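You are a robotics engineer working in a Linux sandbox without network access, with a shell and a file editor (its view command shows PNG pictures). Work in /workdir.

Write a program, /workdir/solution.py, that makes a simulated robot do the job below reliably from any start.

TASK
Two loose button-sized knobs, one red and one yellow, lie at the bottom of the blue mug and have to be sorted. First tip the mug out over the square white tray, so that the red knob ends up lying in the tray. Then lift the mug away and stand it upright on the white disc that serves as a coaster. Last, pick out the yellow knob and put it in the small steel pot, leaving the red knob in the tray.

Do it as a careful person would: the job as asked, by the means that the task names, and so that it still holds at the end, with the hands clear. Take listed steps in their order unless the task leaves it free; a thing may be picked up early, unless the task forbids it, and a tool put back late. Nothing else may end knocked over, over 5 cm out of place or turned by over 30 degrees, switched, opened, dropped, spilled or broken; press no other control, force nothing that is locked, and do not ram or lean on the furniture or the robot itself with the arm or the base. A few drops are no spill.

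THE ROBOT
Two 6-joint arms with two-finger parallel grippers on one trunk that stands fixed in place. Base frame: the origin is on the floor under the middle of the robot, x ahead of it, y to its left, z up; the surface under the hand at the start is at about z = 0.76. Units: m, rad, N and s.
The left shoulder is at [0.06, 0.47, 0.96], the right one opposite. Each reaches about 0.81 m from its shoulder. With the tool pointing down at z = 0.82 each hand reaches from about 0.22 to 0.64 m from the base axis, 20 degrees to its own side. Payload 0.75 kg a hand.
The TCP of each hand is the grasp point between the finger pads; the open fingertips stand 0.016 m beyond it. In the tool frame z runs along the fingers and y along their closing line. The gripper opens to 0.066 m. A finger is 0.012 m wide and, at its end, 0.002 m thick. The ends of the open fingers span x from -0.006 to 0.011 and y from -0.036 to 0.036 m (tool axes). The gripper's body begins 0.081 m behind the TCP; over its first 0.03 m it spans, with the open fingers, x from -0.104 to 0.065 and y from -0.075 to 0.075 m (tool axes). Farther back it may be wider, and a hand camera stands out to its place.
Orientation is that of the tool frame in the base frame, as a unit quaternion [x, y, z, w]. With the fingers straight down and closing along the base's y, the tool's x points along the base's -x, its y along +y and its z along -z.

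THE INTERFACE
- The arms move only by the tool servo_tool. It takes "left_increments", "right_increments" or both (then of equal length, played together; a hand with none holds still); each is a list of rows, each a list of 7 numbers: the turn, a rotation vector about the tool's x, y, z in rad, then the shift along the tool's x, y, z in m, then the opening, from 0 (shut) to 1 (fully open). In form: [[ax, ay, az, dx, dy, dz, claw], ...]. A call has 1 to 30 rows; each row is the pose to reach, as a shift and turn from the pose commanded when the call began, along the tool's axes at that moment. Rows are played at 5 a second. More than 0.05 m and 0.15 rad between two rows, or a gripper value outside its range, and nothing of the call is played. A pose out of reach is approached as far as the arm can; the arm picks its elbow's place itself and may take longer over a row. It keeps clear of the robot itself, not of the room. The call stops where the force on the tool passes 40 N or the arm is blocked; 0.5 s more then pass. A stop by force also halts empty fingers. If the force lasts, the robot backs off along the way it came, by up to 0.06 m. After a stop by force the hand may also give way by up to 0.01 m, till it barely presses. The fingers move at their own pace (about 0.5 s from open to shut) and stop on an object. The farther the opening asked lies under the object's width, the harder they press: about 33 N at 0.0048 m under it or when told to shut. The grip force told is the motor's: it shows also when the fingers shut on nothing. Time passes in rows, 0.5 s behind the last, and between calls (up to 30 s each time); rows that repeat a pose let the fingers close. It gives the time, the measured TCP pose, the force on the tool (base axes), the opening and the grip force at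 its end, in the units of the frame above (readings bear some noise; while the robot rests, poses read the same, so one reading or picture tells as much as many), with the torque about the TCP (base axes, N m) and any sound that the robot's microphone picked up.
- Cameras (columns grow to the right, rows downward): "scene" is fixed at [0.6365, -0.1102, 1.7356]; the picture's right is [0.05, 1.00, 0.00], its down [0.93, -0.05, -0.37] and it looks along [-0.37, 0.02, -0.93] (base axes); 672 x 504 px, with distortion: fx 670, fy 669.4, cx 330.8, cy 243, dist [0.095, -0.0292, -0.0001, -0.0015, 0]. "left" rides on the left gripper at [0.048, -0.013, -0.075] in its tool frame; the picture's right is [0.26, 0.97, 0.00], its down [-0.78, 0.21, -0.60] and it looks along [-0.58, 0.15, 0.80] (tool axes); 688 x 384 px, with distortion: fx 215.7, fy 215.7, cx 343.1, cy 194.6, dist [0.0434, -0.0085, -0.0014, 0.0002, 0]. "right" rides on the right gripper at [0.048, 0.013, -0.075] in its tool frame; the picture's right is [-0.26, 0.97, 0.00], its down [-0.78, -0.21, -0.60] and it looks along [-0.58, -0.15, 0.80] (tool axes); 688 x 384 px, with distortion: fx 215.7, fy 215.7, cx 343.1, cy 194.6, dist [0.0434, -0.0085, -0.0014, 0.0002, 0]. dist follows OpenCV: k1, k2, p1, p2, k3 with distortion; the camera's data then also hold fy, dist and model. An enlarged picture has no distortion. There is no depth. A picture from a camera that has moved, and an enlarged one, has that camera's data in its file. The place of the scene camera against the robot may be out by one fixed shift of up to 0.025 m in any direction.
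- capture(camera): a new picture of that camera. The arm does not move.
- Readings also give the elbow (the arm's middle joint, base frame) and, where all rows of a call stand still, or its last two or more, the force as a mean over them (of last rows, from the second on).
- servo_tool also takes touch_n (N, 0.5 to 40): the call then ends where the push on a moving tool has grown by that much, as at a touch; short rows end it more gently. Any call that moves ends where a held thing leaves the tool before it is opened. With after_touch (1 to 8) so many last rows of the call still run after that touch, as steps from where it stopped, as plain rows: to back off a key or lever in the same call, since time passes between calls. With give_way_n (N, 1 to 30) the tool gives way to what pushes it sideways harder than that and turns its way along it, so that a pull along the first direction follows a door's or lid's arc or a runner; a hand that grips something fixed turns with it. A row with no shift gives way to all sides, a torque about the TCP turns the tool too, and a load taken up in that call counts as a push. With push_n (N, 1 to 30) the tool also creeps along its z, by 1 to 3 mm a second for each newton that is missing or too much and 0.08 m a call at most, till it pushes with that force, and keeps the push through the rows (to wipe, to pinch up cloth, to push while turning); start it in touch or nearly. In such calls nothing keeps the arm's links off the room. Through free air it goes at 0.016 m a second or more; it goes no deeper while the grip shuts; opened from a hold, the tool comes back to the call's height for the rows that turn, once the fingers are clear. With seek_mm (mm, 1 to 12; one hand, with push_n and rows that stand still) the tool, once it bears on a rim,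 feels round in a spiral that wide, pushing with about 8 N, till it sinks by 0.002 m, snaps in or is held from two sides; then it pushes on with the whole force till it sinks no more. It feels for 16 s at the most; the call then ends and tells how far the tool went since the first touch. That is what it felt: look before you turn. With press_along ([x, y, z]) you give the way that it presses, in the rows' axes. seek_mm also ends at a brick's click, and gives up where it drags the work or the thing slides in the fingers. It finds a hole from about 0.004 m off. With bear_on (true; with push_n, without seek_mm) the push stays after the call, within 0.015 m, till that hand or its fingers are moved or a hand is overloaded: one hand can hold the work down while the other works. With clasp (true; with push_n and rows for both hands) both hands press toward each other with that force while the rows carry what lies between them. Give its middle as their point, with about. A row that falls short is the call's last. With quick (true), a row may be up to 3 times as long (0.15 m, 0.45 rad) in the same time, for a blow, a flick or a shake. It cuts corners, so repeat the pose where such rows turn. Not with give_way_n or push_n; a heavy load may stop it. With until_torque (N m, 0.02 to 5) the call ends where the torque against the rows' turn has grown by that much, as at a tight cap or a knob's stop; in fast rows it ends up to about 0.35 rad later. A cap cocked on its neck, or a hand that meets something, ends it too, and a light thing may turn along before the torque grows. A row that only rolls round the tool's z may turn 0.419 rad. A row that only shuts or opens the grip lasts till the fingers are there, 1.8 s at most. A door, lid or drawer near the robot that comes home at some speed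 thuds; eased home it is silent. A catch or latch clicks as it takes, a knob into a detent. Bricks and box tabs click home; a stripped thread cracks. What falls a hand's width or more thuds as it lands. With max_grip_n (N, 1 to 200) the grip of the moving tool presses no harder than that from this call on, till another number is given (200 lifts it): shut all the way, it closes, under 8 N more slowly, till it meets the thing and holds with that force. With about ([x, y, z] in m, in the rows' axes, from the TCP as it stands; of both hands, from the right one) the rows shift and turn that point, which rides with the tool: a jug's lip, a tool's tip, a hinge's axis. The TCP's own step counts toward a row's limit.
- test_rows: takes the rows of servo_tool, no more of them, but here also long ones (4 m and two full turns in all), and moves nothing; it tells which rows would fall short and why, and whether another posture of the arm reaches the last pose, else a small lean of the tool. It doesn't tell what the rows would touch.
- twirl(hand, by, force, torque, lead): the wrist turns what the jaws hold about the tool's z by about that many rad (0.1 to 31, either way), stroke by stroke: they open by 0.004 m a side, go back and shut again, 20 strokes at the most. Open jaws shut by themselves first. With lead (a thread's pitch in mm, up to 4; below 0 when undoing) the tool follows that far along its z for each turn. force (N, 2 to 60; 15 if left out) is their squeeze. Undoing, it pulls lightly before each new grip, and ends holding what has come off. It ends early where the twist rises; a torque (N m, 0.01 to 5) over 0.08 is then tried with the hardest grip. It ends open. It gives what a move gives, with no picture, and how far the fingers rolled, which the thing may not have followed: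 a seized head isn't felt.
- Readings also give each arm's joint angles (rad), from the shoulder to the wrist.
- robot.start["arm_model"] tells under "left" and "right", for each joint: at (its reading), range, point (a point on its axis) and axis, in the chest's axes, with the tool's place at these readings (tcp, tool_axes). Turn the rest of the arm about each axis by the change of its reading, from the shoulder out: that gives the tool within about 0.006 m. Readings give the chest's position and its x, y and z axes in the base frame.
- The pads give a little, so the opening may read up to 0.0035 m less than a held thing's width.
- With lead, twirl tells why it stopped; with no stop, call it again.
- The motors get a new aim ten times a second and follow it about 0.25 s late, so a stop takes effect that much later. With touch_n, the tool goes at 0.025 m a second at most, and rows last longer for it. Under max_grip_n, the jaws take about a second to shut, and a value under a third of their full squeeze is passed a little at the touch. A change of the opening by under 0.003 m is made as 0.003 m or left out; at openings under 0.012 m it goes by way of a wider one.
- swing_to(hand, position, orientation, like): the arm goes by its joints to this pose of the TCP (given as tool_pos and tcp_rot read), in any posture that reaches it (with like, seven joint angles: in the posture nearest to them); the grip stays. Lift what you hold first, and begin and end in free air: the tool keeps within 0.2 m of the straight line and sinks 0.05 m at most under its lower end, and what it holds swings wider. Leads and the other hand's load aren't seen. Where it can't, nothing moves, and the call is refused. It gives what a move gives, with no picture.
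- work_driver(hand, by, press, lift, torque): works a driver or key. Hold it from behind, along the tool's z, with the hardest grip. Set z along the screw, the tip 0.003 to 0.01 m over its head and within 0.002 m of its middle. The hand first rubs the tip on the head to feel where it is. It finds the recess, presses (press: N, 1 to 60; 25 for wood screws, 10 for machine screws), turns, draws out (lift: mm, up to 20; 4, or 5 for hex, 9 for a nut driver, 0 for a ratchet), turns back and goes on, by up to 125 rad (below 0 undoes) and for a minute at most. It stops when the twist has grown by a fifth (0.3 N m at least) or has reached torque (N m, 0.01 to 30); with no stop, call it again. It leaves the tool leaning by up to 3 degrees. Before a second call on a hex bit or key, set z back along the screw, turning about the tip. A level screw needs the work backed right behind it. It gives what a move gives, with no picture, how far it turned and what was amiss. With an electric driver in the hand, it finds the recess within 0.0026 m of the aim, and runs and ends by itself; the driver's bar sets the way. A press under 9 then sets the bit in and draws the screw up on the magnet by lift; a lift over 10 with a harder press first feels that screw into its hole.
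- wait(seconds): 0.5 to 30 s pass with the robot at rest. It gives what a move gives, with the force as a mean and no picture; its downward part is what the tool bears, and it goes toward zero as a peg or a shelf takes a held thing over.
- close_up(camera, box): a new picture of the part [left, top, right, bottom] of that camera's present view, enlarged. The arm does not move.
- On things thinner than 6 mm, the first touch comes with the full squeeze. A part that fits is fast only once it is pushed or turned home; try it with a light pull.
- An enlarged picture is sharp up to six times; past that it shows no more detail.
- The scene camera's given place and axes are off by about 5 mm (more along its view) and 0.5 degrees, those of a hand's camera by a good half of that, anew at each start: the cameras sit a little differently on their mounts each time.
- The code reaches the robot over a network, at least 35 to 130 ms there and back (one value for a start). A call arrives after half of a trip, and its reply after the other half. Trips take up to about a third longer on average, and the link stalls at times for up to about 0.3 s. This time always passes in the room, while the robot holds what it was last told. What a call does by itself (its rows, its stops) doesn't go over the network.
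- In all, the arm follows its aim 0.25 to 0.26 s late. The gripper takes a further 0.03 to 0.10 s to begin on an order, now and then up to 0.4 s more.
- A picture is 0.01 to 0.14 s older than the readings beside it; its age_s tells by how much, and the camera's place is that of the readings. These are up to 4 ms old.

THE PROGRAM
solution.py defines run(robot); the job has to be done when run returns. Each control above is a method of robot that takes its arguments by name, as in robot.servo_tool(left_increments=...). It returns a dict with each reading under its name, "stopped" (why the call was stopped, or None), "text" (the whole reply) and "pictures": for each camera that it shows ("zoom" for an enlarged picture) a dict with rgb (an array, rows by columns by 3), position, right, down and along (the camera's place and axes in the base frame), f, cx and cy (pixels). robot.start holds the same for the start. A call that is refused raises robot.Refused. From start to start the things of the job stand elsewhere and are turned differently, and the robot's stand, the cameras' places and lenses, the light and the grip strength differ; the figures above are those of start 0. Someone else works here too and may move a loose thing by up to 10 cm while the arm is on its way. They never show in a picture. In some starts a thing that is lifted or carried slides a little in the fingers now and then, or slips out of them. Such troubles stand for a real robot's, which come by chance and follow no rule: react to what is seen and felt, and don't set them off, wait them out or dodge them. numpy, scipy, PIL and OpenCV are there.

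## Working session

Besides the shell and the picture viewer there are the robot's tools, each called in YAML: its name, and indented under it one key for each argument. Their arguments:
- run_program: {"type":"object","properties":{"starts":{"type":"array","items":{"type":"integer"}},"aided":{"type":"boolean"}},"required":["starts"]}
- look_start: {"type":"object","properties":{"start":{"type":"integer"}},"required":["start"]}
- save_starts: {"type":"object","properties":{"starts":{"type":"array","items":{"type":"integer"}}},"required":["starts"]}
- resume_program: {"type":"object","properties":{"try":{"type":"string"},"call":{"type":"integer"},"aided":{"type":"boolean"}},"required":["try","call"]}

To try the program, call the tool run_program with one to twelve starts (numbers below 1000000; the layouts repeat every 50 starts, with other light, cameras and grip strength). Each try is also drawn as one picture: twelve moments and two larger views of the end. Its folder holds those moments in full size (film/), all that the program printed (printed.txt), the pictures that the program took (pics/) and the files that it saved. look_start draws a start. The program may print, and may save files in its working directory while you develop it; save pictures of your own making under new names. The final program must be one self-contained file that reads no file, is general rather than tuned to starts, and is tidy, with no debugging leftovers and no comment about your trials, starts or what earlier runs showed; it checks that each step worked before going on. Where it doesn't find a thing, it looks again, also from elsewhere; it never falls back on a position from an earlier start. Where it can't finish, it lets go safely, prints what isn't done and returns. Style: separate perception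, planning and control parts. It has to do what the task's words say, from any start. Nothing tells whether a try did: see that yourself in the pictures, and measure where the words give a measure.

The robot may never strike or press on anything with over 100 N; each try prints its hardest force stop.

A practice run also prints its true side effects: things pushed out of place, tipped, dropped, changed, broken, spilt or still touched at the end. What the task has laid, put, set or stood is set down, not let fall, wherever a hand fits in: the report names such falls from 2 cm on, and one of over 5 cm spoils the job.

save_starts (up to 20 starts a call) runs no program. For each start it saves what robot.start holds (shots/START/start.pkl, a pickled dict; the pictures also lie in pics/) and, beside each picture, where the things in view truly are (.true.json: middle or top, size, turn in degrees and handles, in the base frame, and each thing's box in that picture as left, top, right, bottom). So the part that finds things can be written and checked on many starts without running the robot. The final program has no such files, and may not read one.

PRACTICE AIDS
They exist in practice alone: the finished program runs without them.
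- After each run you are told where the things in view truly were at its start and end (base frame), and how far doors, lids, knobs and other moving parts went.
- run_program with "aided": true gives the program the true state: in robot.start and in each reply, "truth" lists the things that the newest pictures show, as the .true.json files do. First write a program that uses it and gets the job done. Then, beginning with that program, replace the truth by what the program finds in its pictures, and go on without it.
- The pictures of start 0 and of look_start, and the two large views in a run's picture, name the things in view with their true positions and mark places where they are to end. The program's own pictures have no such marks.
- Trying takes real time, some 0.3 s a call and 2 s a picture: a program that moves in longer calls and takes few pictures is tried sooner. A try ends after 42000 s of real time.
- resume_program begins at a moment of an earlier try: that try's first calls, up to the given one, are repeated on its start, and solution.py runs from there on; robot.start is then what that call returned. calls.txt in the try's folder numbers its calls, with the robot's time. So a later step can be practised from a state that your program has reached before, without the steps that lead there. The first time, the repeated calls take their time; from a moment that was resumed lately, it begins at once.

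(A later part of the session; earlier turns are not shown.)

run_program:
  starts: [0,2,3,5,7,13]
  aided: true

```text
start 0: the program ran to its end; ended at 10 s after 13 calls; force stops 0; side effects: none; picture: runs/007_start0/film.png
truly, at the start (base frame, m): mug middle [0.455, -0.344, 0.807], turned 37.0 degrees; badge tub middle [0.402, -0.071, 0.775], turned -82.0 degrees; spare knob middle [0.432, -0.362, 0.775], turned 37.0 degrees; badge tub top [0.402, -0.071, 0.763], turned -82.0 degrees; blank disc middle [0.48, 0.17, 0.761], turned -90.0 degrees; spare knob middle [0.45, -0.348, 0.775], turned 37.0 degrees; cleaning pot middle [0.357, 0.151, 0.803], turned -101.0 degrees; mixer sixth channel fader middle [0.604, -0.285, 0.829], slid to 0.0 (shut 0.0, open 0.066); mixer fifth channel fader middle [0.604, -0.231, 0.829], slid to 0.0 (shut 0.0, open 0.066); mixer fourth channel fader middle [0.604, -0.177, 0.829], slid to 0.0 (shut 0.0, open 0.066); cassette recorder stop key middle [0.58, 0.093, 0.819], slid to -0.0 (shut 0.0, open 0.003); cassette recorder forward key middle [0.58, 0.124, 0.819], slid to -0.0 (shut 0.0, open 0.003); drum machine first step key middle [0.579, -0.496, 0.808], slid to -0.0 (shut 0.0, open 0.003); cassette recorder rewind key middle [0.58, 0.155, 0.819], slid to -0.0 (shut 0.0, open 0.003); mixer third channel fader middle [0.604, -0.123, 0.829], slid to 0.0 (shut 0.0, open 0.066); cassette recorder play key middle [0.58, 0.186, 0.819], slid to -0.0 (shut 0.0, open 0.003)
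truly, at the end (base frame, m): mug middle [0.455, -0.344, 0.807], turned 37.0 degrees; badge tub middle [0.402, -0.071, 0.775], turned -82.0 degrees; spare knob middle [0.432, -0.362, 0.775], turned 37.0 degrees; badge tub top [0.402, -0.071, 0.763], turned -82.0 degrees; blank disc middle [0.48, 0.17, 0.761], turned -90.0 degrees; spare knob middle [0.45, -0.348, 0.775], turned 37.0 degrees; cleaning pot middle [0.357, 0.151, 0.803], turned -101.0 degrees; mixer sixth channel fader middle [0.604, -0.285, 0.829], slid to 0.0 (shut 0.0, open 0.066); mixer fifth channel fader middle [0.604, -0.231, 0.829], slid to 0.0 (shut 0.0, open 0.066); mixer fourth channel fader middle [0.604, -0.177, 0.829], slid to 0.0 (shut 0.0, open 0.066); cassette recorder record key middle [0.58, 0.217, 0.819], slid to -0.0 (shut 0.0, open 0.003); cell tester test key middle [0.582, 0.292, 0.799], slid to -0.0 (shut 0.0, open 0.003); cassette recorder play key middle [0.58, 0.186, 0.819], slid to -0.0 (shut 0.0, open 0.003); mixer third channel fader middle [0.604, -0.123, 0.829], slid to 0.0 (shut 0.0, open 0.066); cell tester lid middle [0.603, 0.34, 0.82], turned to -0.0 degrees (shut 0.0, open 100.0); cassette recorder rewind key middle [0.58, 0.155, 0.819], slid to -0.0 (shut 0.0, open 0.003)
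truly, parts that move: mixer sixth channel fader slides from 0 (shut) to 66 (open) mm: 0 at the start, 0 to 0 on the way, 0 at the end; mixer fifth channel fader slides from 0 (shut) to 66 (open) mm: 0 at the start, 0 to 0 on the way, 0 at the end; mixer fourth channel fader slides from 0 (shut) to 66 (open) mm: 0 at the start, 0 to 0 on the way, 0 at the end; cassette recorder stop key slides from 0 (shut) to 3 (open) mm: -0 at the start, -0 to -0 on the way, -0 at the end; cassette recorder forward key slides from 0 (shut) to 3 (open) mm: -0 at the start, -0 to -0 on the way, -0 at the end; drum machine first step key slides from 0 (shut) to 3 (open) mm: -0 at the start, -0 to -0 on the way, -0 at the end; cassette recorder rewind key slides from 0 (shut) to 3 (open) mm: -0 at the start, -0 to -0 on the way, -0 at the end; mixer third channel fader slides from 0 (shut) to 66 (open) mm: 0 at the start, 0 to 0 on the way, 0 at the end

start 2: the program ran to its end; ended at 11 s after 13 calls; force stops 0; side effects: none; picture: runs/007_start2/film.png
truly, at the start (base frame, m): mug middle [0.339, -0.292, 0.807], turned 69.0 degrees; badge tub middle [0.37, -0.09, 0.775], turned -90.0 degrees; spare knob middle [0.328, -0.319, 0.775], turned 69.0 degrees; badge tub top [0.37, -0.09, 0.763], turned -90.0 degrees; blank disc middle [0.43, 0.12, 0.761], turned -90.0 degrees; spare knob middle [0.336, -0.299, 0.775], turned 69.0 degrees; cleaning pot middle [0.331, 0.274, 0.803], turned 168.0 degrees; cassette recorder stop key middle [0.53, 0.043, 0.819], slid to -0.0 (shut 0.0, open 0.003); cassette recorder forward key middle [0.53, 0.074, 0.819], slid to -0.0 (shut 0.0, open 0.003); cassette recorder rewind key middle [0.53, 0.105, 0.819], slid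 to -0.0 (shut 0.0, open 0.003); cassette recorder play key middle [0.53, 0.136, 0.819], slid to -0.0 (shut 0.0, open 0.003); cassette recorder record key middle [0.53, 0.167, 0.819], slid to -0.0 (shut 0.0, open 0.003); cassette recorder level knob middle [0.583, 0.049, 0.825], turned to 135.0 degrees (shut 0.0, open 270.0); mixer second channel fader middle [0.554, -0.119, 0.829], slid to 0.0 (shut 0.0, open 0.066); mixer first channel fader middle [0.587, -0.065, 0.829], slid to 0.033 (shut 0.0, open 0.066); mixer sixth channel fader middle [0.554, -0.335, 0.829], slid to 0.0 (shut 0.0, open 0.066)
truly, at the end (base frame, m): mug middle [0.339, -0.292, 0.807], turned 69.0 degrees; badge tub middle [0.37, -0.09, 0.775], turned -90.0 degrees; spare knob middle [0.328, -0.319, 0.775], turned 69.0 degrees; badge tub top [0.37, -0.09, 0.763], turned -90.0 degrees; blank disc middle [0.43, 0.12, 0.761], turned -90.0 degrees; spare knob middle [0.336, -0.299, 0.775], turned 69.0 degrees; cleaning pot middle [0.331, 0.274, 0.803], turned 168.0 degrees; mixer fifth channel fader middle [0.554, -0.281, 0.829], slid to 0.0 (shut 0.0, open 0.066); mixer fourth channel fader middle [0.554, -0.227, 0.829], slid to 0.0 (shut 0.0, open 0.066); mixer sixth channel fader middle [0.554, -0.335, 0.829], slid to 0.0 (shut 0.0, open 0.066); mixer third channel fader middle [0.554, -0.173, 0.829], slid to 0.0 (shut 0.0, open 0.066); cell tester lid middle [0.553, 0.29, 0.82], turned to -0.0 degrees (shut 0.0, open 100.0); cell tester test key middle [0.532, 0.242, 0.799], slid to -0.0 (shut 0.0, open 0.003); cassette recorder record key middle [0.53, 0.167, 0.819], slid to -0.0 (shut 0.0, open 0.003); mixer second channel fader middle [0.554, -0.119, 0.829], slid to 0.0 (shut 0.0, open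 0.066); cassette recorder play key middle [0.53, 0.136, 0.819], slid to -0.0 (shut 0.0, open 0.003)
truly, parts that move: cassette recorder stop key slides from 0 (shut) to 3 (open) mm: -0 at the start, -0 to -0 on the way, -0 at the end; cassette recorder forward key slides from 0 (shut) to 3 (open) mm: -0 at the start, -0 to -0 on the way, -0 at the end; cassette recorder rewind key slides from 0 (shut) to 3 (open) mm: -0 at the start, -0 to -0 on the way, -0 at the end; cassette recorder play key slides from 0 (shut) to 3 (open) mm: -0 at the start, -0 to -0 on the way, -0 at the end; cassette recorder record key slides from 0 (shut) to 3 (open) mm: -0 at the start, -0 to -0 on the way, -0 at the end; cassette recorder level knob turns from 0 (shut) to 270 (open) degrees: 135 at the start, 135 to 135 on the way, 135 at the end; mixer second channel fader slides from 0 (shut) to 66 (open) mm: 0 at the start, 0 to 0 on the way, 0 at the end; mixer first channel fader slides from 0 (shut) to 66 (open) mm: 33 at the start, 33 to 33 on the way, 33 at the end

start 3: the program ran to its end; ended at 10 s after 13 calls; force stops 0; side effects: none; picture: runs/007_start3/film.png
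truly, at the start (base frame, m): mug middle [0.444, -0.315, 0.807], turned 145.0 degrees; badge tub middle [0.355, -0.048, 0.775], turned 87.0 degrees; spare knob middle [0.468, -0.331, 0.775], turned 145.0 degrees; badge tub top [0.355, -0.048, 0.763], turned 87.0 degrees; blank disc middle [0.43, 0.241, 0.761], turned -89.0 degrees; spare knob middle [0.45, -0.319, 0.775], turned 145.0 degrees; cleaning pot middle [0.273, 0.147, 0.803], turned -177.0 degrees; cassette recorder stop key middle [0.53, 0.093, 0.819], slid to -0.0 (shut 0.0, open 0.003); cassette recorder forward key middle [0.53, 0.124, 0.819], slid to -0.0 (shut 0.0, open 0.003); mixer second channel fader middle [0.554, -0.069, 0.829], slid to 0.0 (shut 0.0, open 0.066); cassette recorder rewind key middle [0.53, 0.155, 0.819], slid to -0.0 (shut 0.0, open 0.003); mixer third channel fader middle [0.554, -0.123, 0.829], slid to 0.0 (shut 0.0, open 0.066); mixer first channel fader middle [0.587, -0.015, 0.829], slid to 0.033 (shut 0.0, open 0.066); cassette recorder play key middle [0.53, 0.186, 0.819], slid to -0.0 (shut 0.0, open 0.003); cassette recorder level knob middle [0.583, 0.099, 0.825], turned to 135.0 degrees (shut 0.0, open 270.0); cassette recorder record key middle [0.53, 0.217, 0.819], slid to -0.0 (shut 0.0, open 0.003)
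truly, at the end (base frame, m): mug middle [0.444, -0.315, 0.807], turned 145.0 degrees; badge tub middle [0.355, -0.048, 0.775], turned 87.0 degrees; spare knob middle [0.468, -0.331, 0.775], turned 145.0 degrees; badge tub top [0.355, -0.048, 0.763], turned 87.0 degrees; blank disc middle [0.43, 0.241, 0.761], turned -89.0 degrees; spare knob middle [0.45, -0.319, 0.775], turned 145.0 degrees; cleaning pot middle [0.273, 0.147, 0.803], turned -177.0 degrees; mixer sixth channel fader middle [0.554, -0.285, 0.829], slid to 0.0 (shut 0.0, open 0.066); mixer fifth channel fader middle [0.554, -0.231, 0.829], slid to 0.0 (shut 0.0, open 0.066); cassette recorder record key middle [0.53, 0.217, 0.819], slid to -0.0 (shut 0.0, open 0.003); mixer fourth channel fader middle [0.554, -0.177, 0.829], slid to 0.0 (shut 0.0, open 0.066); cell tester test key middle [0.532, 0.292, 0.799], slid to -0.0 (shut 0.0, open 0.003); cassette recorder play key middle [0.53, 0.186, 0.819], slid to -0.0 (shut 0.0, open 0.003); cell tester lid middle [0.553, 0.34, 0.82], turned to -0.0 degrees (shut 0.0, open 100.0); cassette recorder rewind key middle [0.53, 0.155, 0.819], slid to -0.0 (shut 0.0, open 0.003); mixer third channel fader middle [0.554, -0.123, 0.829], slid to 0.0 (shut 0.0, open 0.066)
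truly, parts that move: cassette recorder stop key slides from 0 (shut) to 3 (open) mm: -0 at the start, -0 to -0 on the way, -0 at the end; cassette recorder forward key slides from 0 (shut) to 3 (open) mm: -0 at the start, -0 to -0 on the way, -0 at the end; mixer second channel fader slides from 0 (shut) to 66 (open) mm: 0 at the start, 0 to 0 on the way, 0 at the end; cassette recorder rewind key slides from 0 (shut) to 3 (open) mm: -0 at the start, -0 to -0 on the way, -0 at the end; mixer third channel fader slides from 0 (shut) to 66 (open) mm: 0 at the start, 0 to 0 on the way, 0 at the end; mixer first channel fader slides from 0 (shut) to 66 (open) mm: 33 at the start, 33 to 33 on the way, 33 at the end; cassette recorder play key slides from 0 (shut) to 3 (open) mm: -0 at the start, -0 to -0 on the way, -0 at the end; cassette recorder level knob turns from 0 (shut) to 270 (open) degrees: 135 at the start, 135 to 135 on the way, 135 at the end

start 5: the program ran to its end; ended at 10 s after 13 calls; force stops 0; side effects: none; picture: runs/007_start5/film.png
truly, at the start (base frame, m): mug middle [0.334, -0.342, 0.807], turned -79.0 degrees; badge tub middle [0.377, -0.121, 0.775], turned -3.0 degrees; spare knob middle [0.328, -0.313, 0.775], turned -79.0 degrees; badge tub top [0.377, -0.121, 0.763], turned -3.0 degrees; blank disc middle [0.415, 0.156, 0.761], turned 5.0 degrees; spare knob middle [0.332, -0.335, 0.775], turned -79.0 degrees; cleaning pot middle [0.273, 0.186, 0.803], turned 5.0 degrees; cassette recorder stop key middle [0.53, 0.043, 0.819], slid to -0.0 (shut 0.0, open 0.003); cassette recorder forward key middle [0.53, 0.074, 0.819], slid to -0.0 (shut 0.0, open 0.003); cassette recorder rewind key middle [0.53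, 0.105, 0.819], slid to -0.0 (shut 0.0, open 0.003); cassette recorder play key middle [0.53, 0.136, 0.819], slid to -0.0 (shut 0.0, open 0.003); mixer fifth channel fader middle [0.554, -0.281, 0.829], slid to 0.0 (shut 0.0, open 0.066); mixer sixth channel fader middle [0.554, -0.335, 0.829], slid to 0.0 (shut 0.0, open 0.066); cassette recorder record key middle [0.53, 0.167, 0.819], slid to -0.0 (shut 0.0, open 0.003); mixer fourth channel fader middle [0.554, -0.227, 0.829], slid to 0.0 (shut 0.0, open 0.066); cassette recorder level knob middle [0.583, 0.049, 0.825], turned to 135.0 degrees (shut 0.0, open 270.0)
truly, at the end (base frame, m): mug middle [0.334, -0.342, 0.807], turned -79.0 degrees; badge tub middle [0.377, -0.121, 0.775], turned -3.0 degrees; spare knob middle [0.328, -0.313, 0.775], turned -79.0 degrees; badge tub top [0.377, -0.121, 0.763], turned -3.0 degrees; blank disc middle [0.415, 0.156, 0.761], turned 5.0 degrees; spare knob middle [0.332, -0.335, 0.775], turned -79.0 degrees; cleaning pot middle [0.273, 0.186, 0.803], turned 5.0 degrees; mixer fifth channel fader middle [0.554, -0.281, 0.829], slid to 0.0 (shut 0.0, open 0.066); mixer sixth channel fader middle [0.554, -0.335, 0.829], slid to 0.0 (shut 0.0, open 0.066); mixer fourth channel fader middle [0.554, -0.227, 0.829], slid to 0.0 (shut 0.0, open 0.066); mixer third channel fader middle [0.554, -0.173, 0.829], slid to 0.0 (shut 0.0, open 0.066); cell tester lid middle [0.553, 0.29, 0.82], turned to -0.0 degrees (shut 0.0, open 100.0); cell tester test key middle [0.532, 0.242, 0.799], slid to -0.0 (shut 0.0, open 0.003); cassette recorder record key middle [0.53, 0.167, 0.819], slid to -0.0 (shut 0.0, open 0.003); mixer second channel fader middle [0.554, -0.119, 0.829], slid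 to 0.0 (shut 0.0, open 0.066); cassette recorder play key middle [0.53, 0.136, 0.819], slid to -0.0 (shut 0.0, open 0.003)
truly, parts that move: cassette recorder stop key slides from 0 (shut) to 3 (open) mm: -0 at the start, -0 to -0 on the way, -0 at the end; cassette recorder forward key slides from 0 (shut) to 3 (open) mm: -0 at the start, -0 to -0 on the way, -0 at the end; cassette recorder rewind key slides from 0 (shut) to 3 (open) mm: -0 at the start, -0 to -0 on the way, -0 at the end; cassette recorder play key slides from 0 (shut) to 3 (open) mm: -0 at the start, -0 to -0 on the way, -0 at the end; mixer fifth channel fader slides from 0 (shut) to 66 (open) mm: 0 at the start, 0 to 0 on the way, 0 at the end; mixer sixth channel fader slides from 0 (shut) to 66 (open) mm: 0 at the start, 0 to 0 on the way, 0 at the end; cassette recorder record key slides from 0 (shut) to 3 (open) mm: -0 at the start, -0 to -0 on the way, -0 at the end; mixer fourth channel fader slides from 0 (shut) to 66 (open) mm: 0 at the start, 0 to 0 on the way, 0 at the end

start 7: the program ran to its end; ended at 10 s after 13 calls; force stops 0; side effects: none; picture: runs/007_start7/film.png
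truly, at the start (base frame, m): mug middle [0.362, -0.306, 0.807], turned -78.0 degrees; badge tub middle [0.367, -0.096, 0.775], turned 89.0 degrees; spare knob middle [0.356, -0.277, 0.775], turned -78.0 degrees; badge tub top [0.367, -0.096, 0.763], turned 89.0 degrees; blank disc middle [0.43, 0.17, 0.761], turned -90.0 degrees; spare knob middle [0.36, -0.299, 0.775], turned -78.0 degrees; cleaning pot middle [0.333, 0.298, 0.803], turned 28.0 degrees; cassette recorder stop key middle [0.53, 0.093, 0.819], slid to -0.0 (shut 0.0, open 0.003); cassette recorder forward key middle [0.53, 0.124, 0.819], slid to -0.0 (shut 0.0, open 0.003); cassette recorder rewind key middle [0.53, 0.155, 0.819], slid to -0.0 (shut 0.0, open 0.003); cassette recorder play key middle [0.53, 0.186, 0.819], slid to -0.0 (shut 0.0, open 0.003); cassette recorder level knob middle [0.583, 0.099, 0.825], turned to 135.0 degrees (shut 0.0, open 270.0); cassette recorder record key middle [0.53, 0.217, 0.819], slid to -0.0 (shut 0.0, open 0.003); mixer second channel fader middle [0.554, -0.069, 0.829], slid to 0.0 (shut 0.0, open 0.066); mixer first channel fader middle [0.587, -0.015, 0.829], slid to 0.033 (shut 0.0, open 0.066); mixer third channel fader middle [0.554, -0.123, 0.829], slid to 0.0 (shut 0.0, open 0.066)
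truly, at the end (base frame, m): mug middle [0.362, -0.306, 0.807], turned -78.0 degrees; badge tub middle [0.367, -0.096, 0.775], turned 89.0 degrees; spare knob middle [0.356, -0.277, 0.775], turned -78.0 degrees; badge tub top [0.367, -0.096, 0.763], turned 89.0 degrees; blank disc middle [0.43, 0.17, 0.761], turned -90.0 degrees; spare knob middle [0.36, -0.299, 0.775], turned -78.0 degrees; cleaning pot middle [0.333, 0.298, 0.803], turned 28.0 degrees; mixer sixth channel fader middle [0.554, -0.285, 0.829], slid to 0.0 (shut 0.0, open 0.066); mixer fifth channel fader middle [0.554, -0.231, 0.829], slid to 0.0 (shut 0.0, open 0.066); cassette recorder record key middle [0.53, 0.217, 0.819], slid to -0.0 (shut 0.0, open 0.003); mixer fourth channel fader middle [0.554, -0.177, 0.829], slid to 0.0 (shut 0.0, open 0.066); cell tester test key middle [0.532, 0.292, 0.799], slid to -0.0 (shut 0.0, open 0.003); cell tester lid middle [0.553, 0.34, 0.82], turned to -0.0 degrees (shut 0.0, open 100.0); cassette recorder play key middle [0.53, 0.186, 0.819], slid to -0.0 (shut 0.0, open 0.003); cassette recorder rewind key middle [0.53, 0.155, 0.819], slid to -0.0 (shut 0.0, open 0.003); mixer third channel fader middle [0.554, -0.123, 0.829], slid to 0.0 (shut 0.0, open 0.066)
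truly, parts that move: cassette recorder stop key slides from 0 (shut) to 3 (open) mm: -0 at the start, -0 to -0 on the way, -0 at the end; cassette recorder forward key slides from 0 (shut) to 3 (open) mm: -0 at the start, -0 to -0 on the way, -0 at the end; cassette recorder rewind key slides from 0 (shut) to 3 (open) mm: -0 at the start, -0 to -0 on the way, -0 at the end; cassette recorder play key slides from 0 (shut) to 3 (open) mm: -0 at the start, -0 to -0 on the way, -0 at the end; cassette recorder level knob turns from 0 (shut) to 270 (open) degrees: 135 at the start, 135 to 135 on the way, 135 at the end; cassette recorder record key slides from 0 (shut) to 3 (open) mm: -0 at the start, -0 to -0 on the way, -0 at the end; mixer second channel fader slides from 0 (shut) to 66 (open) mm: 0 at the start, 0 to 0 on the way, 0 at the end; mixer first channel fader slides from 0 (shut) to 66 (open) mm: 33 at the start, 33 to 33 on the way, 33 at the end

start 13: the program ran to its end; ended at 10 s after 13 calls; force stops 0; side effects: none; picture: runs/007_start13/film.png
truly, at the start (base frame, m): mug middle [0.348, -0.168, 0.807], turned 163.0 degrees; badge tub middle [0.37, 0.06, 0.775], turned -90.0 degrees; spare knob middle [0.376, -0.176, 0.775], turned 163.0 degrees; badge tub top [0.37, 0.06, 0.763], turned -90.0 degrees; blank disc middle [0.43, 0.27, 0.761], turned -90.0 degrees; spare knob middle [0.354, -0.17, 0.775], turned 163.0 degrees; cleaning pot middle [0.279, 0.389, 0.803], turned 132.0 degrees; cassette recorder stop key middle [0.53, 0.193, 0.819], slid to -0.0 (shut 0.0, open 0.003); cassette recorder forward key middle [0.53, 0.224, 0.819], slid to -0.0 (shut 0.0, open 0.003); mixer fourth channel fader middle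 [0.554, -0.077, 0.829], slid to 0.0 (shut 0.0, open 0.066); mixer third channel fader middle [0.554, -0.023, 0.829], slid to 0.0 (shut 0.0, open 0.066); cassette recorder rewind key middle [0.53, 0.255, 0.819], slid to -0.0 (shut 0.0, open 0.003); mixer fifth channel fader middle [0.554, -0.131, 0.829], slid to 0.0 (shut 0.0, open 0.066); cassette recorder play key middle [0.53, 0.286, 0.819], slid to -0.0 (shut 0.0, open 0.003); mixer second channel fader middle [0.554, 0.031, 0.829], slid to 0.0 (shut 0.0, open 0.066); mixer sixth channel fader middle [0.554, -0.185, 0.829], slid to 0.0 (shut 0.0, open 0.066)
truly, at the end (base frame, m): mug middle [0.348, -0.168, 0.807], turned 163.0 degrees; badge tub middle [0.37, 0.06, 0.775], turned -90.0 degrees; spare knob middle [0.376, -0.176, 0.775], turned 163.0 degrees; badge tub top [0.37, 0.06, 0.763], turned -90.0 degrees; blank disc middle [0.43, 0.27, 0.761], turned -90.0 degrees; spare knob middle [0.354, -0.17, 0.775], turned 163.0 degrees; cleaning pot middle [0.279, 0.389, 0.803], turned 132.0 degrees; cassette recorder play key middle [0.53, 0.286, 0.819], slid to -0.0 (shut 0.0, open 0.003); cassette recorder record key middle [0.53, 0.317, 0.819], slid to -0.0 (shut 0.0, open 0.003); cassette recorder rewind key middle [0.53, 0.255, 0.819], slid to -0.0 (shut 0.0, open 0.003); mixer sixth channel fader middle [0.554, -0.185, 0.829], slid to 0.0 (shut 0.0, open 0.066); cassette recorder forward key middle [0.53, 0.224, 0.819], slid to -0.0 (shut 0.0, open 0.003); drum machine first step key middle [0.529, -0.396, 0.808], slid to -0.0 (shut 0.0, open 0.003); cassette recorder stop key middle [0.53, 0.193, 0.819], slid to -0.0 (shut 0.0, open 0.003); drum machine second step key middle [0.529, -0.431, 0.808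], slid to -0.0 (shut 0.0, open 0.003); mixer fifth channel fader middle [0.554, -0.131, 0.829], slid to 0.0 (shut 0.0, open 0.066)
truly, parts that move: cassette recorder stop key slides from 0 (shut) to 3 (open) mm: -0 at the start, -0 to -0 on the way, -0 at the end; cassette recorder forward key slides from 0 (shut) to 3 (open) mm: -0 at the start, -0 to -0 on the way, -0 at the end; mixer fourth channel fader slides from 0 (shut) to 66 (open) mm: 0 at the start, 0 to 0 on the way, 0 at the end; mixer third channel fader slides from 0 (shut) to 66 (open) mm: 0 at the start, 0 to 0 on the way, 0 at the end; cassette recorder rewind key slides from 0 (shut) to 3 (open) mm: -0 at the start, -0 to -0 on the way, -0 at the end; mixer fifth channel fader slides from 0 (shut) to 66 (open) mm: 0 at the start, 0 to 0 on the way, 0 at the end; cassette recorder play key slides from 0 (shut) to 3 (open) mm: -0 at the start, -0 to -0 on the way, -0 at the end; mixer second channel fader slides from 0 (shut) to 66 (open) mm: 0 at the start, 0 to 0 on the way, 0 at the end
```

```bash
cd /workdir && ls && ls dev dev/src runs && wc -l dev/*.py dev/src/*.py
```

```text
dev
pics
runs
shots
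solution.py
start0
summ.py
dev:
__pycache__
core0.py
errfit.py
fing.py
fit0.py
lib.py
mont.py
pnp.py
src

dev/src:
a_base.py
b_view.py

runs:
002_start4
003_start8
004_start8
005_start1
005_start8
006_start8
007_start0
007_start13
007_start2
007_start3
007_start5
007_start7
   59 dev/core0.py
   43 dev/errfit.py
   19 dev/fing.py
   47 dev/fit0.py
   80 dev/lib.py
    8 dev/mont.py
   25 dev/pnp.py
  144 dev/src/a_base.py
  443 dev/src/b_view.py
  868 total
```

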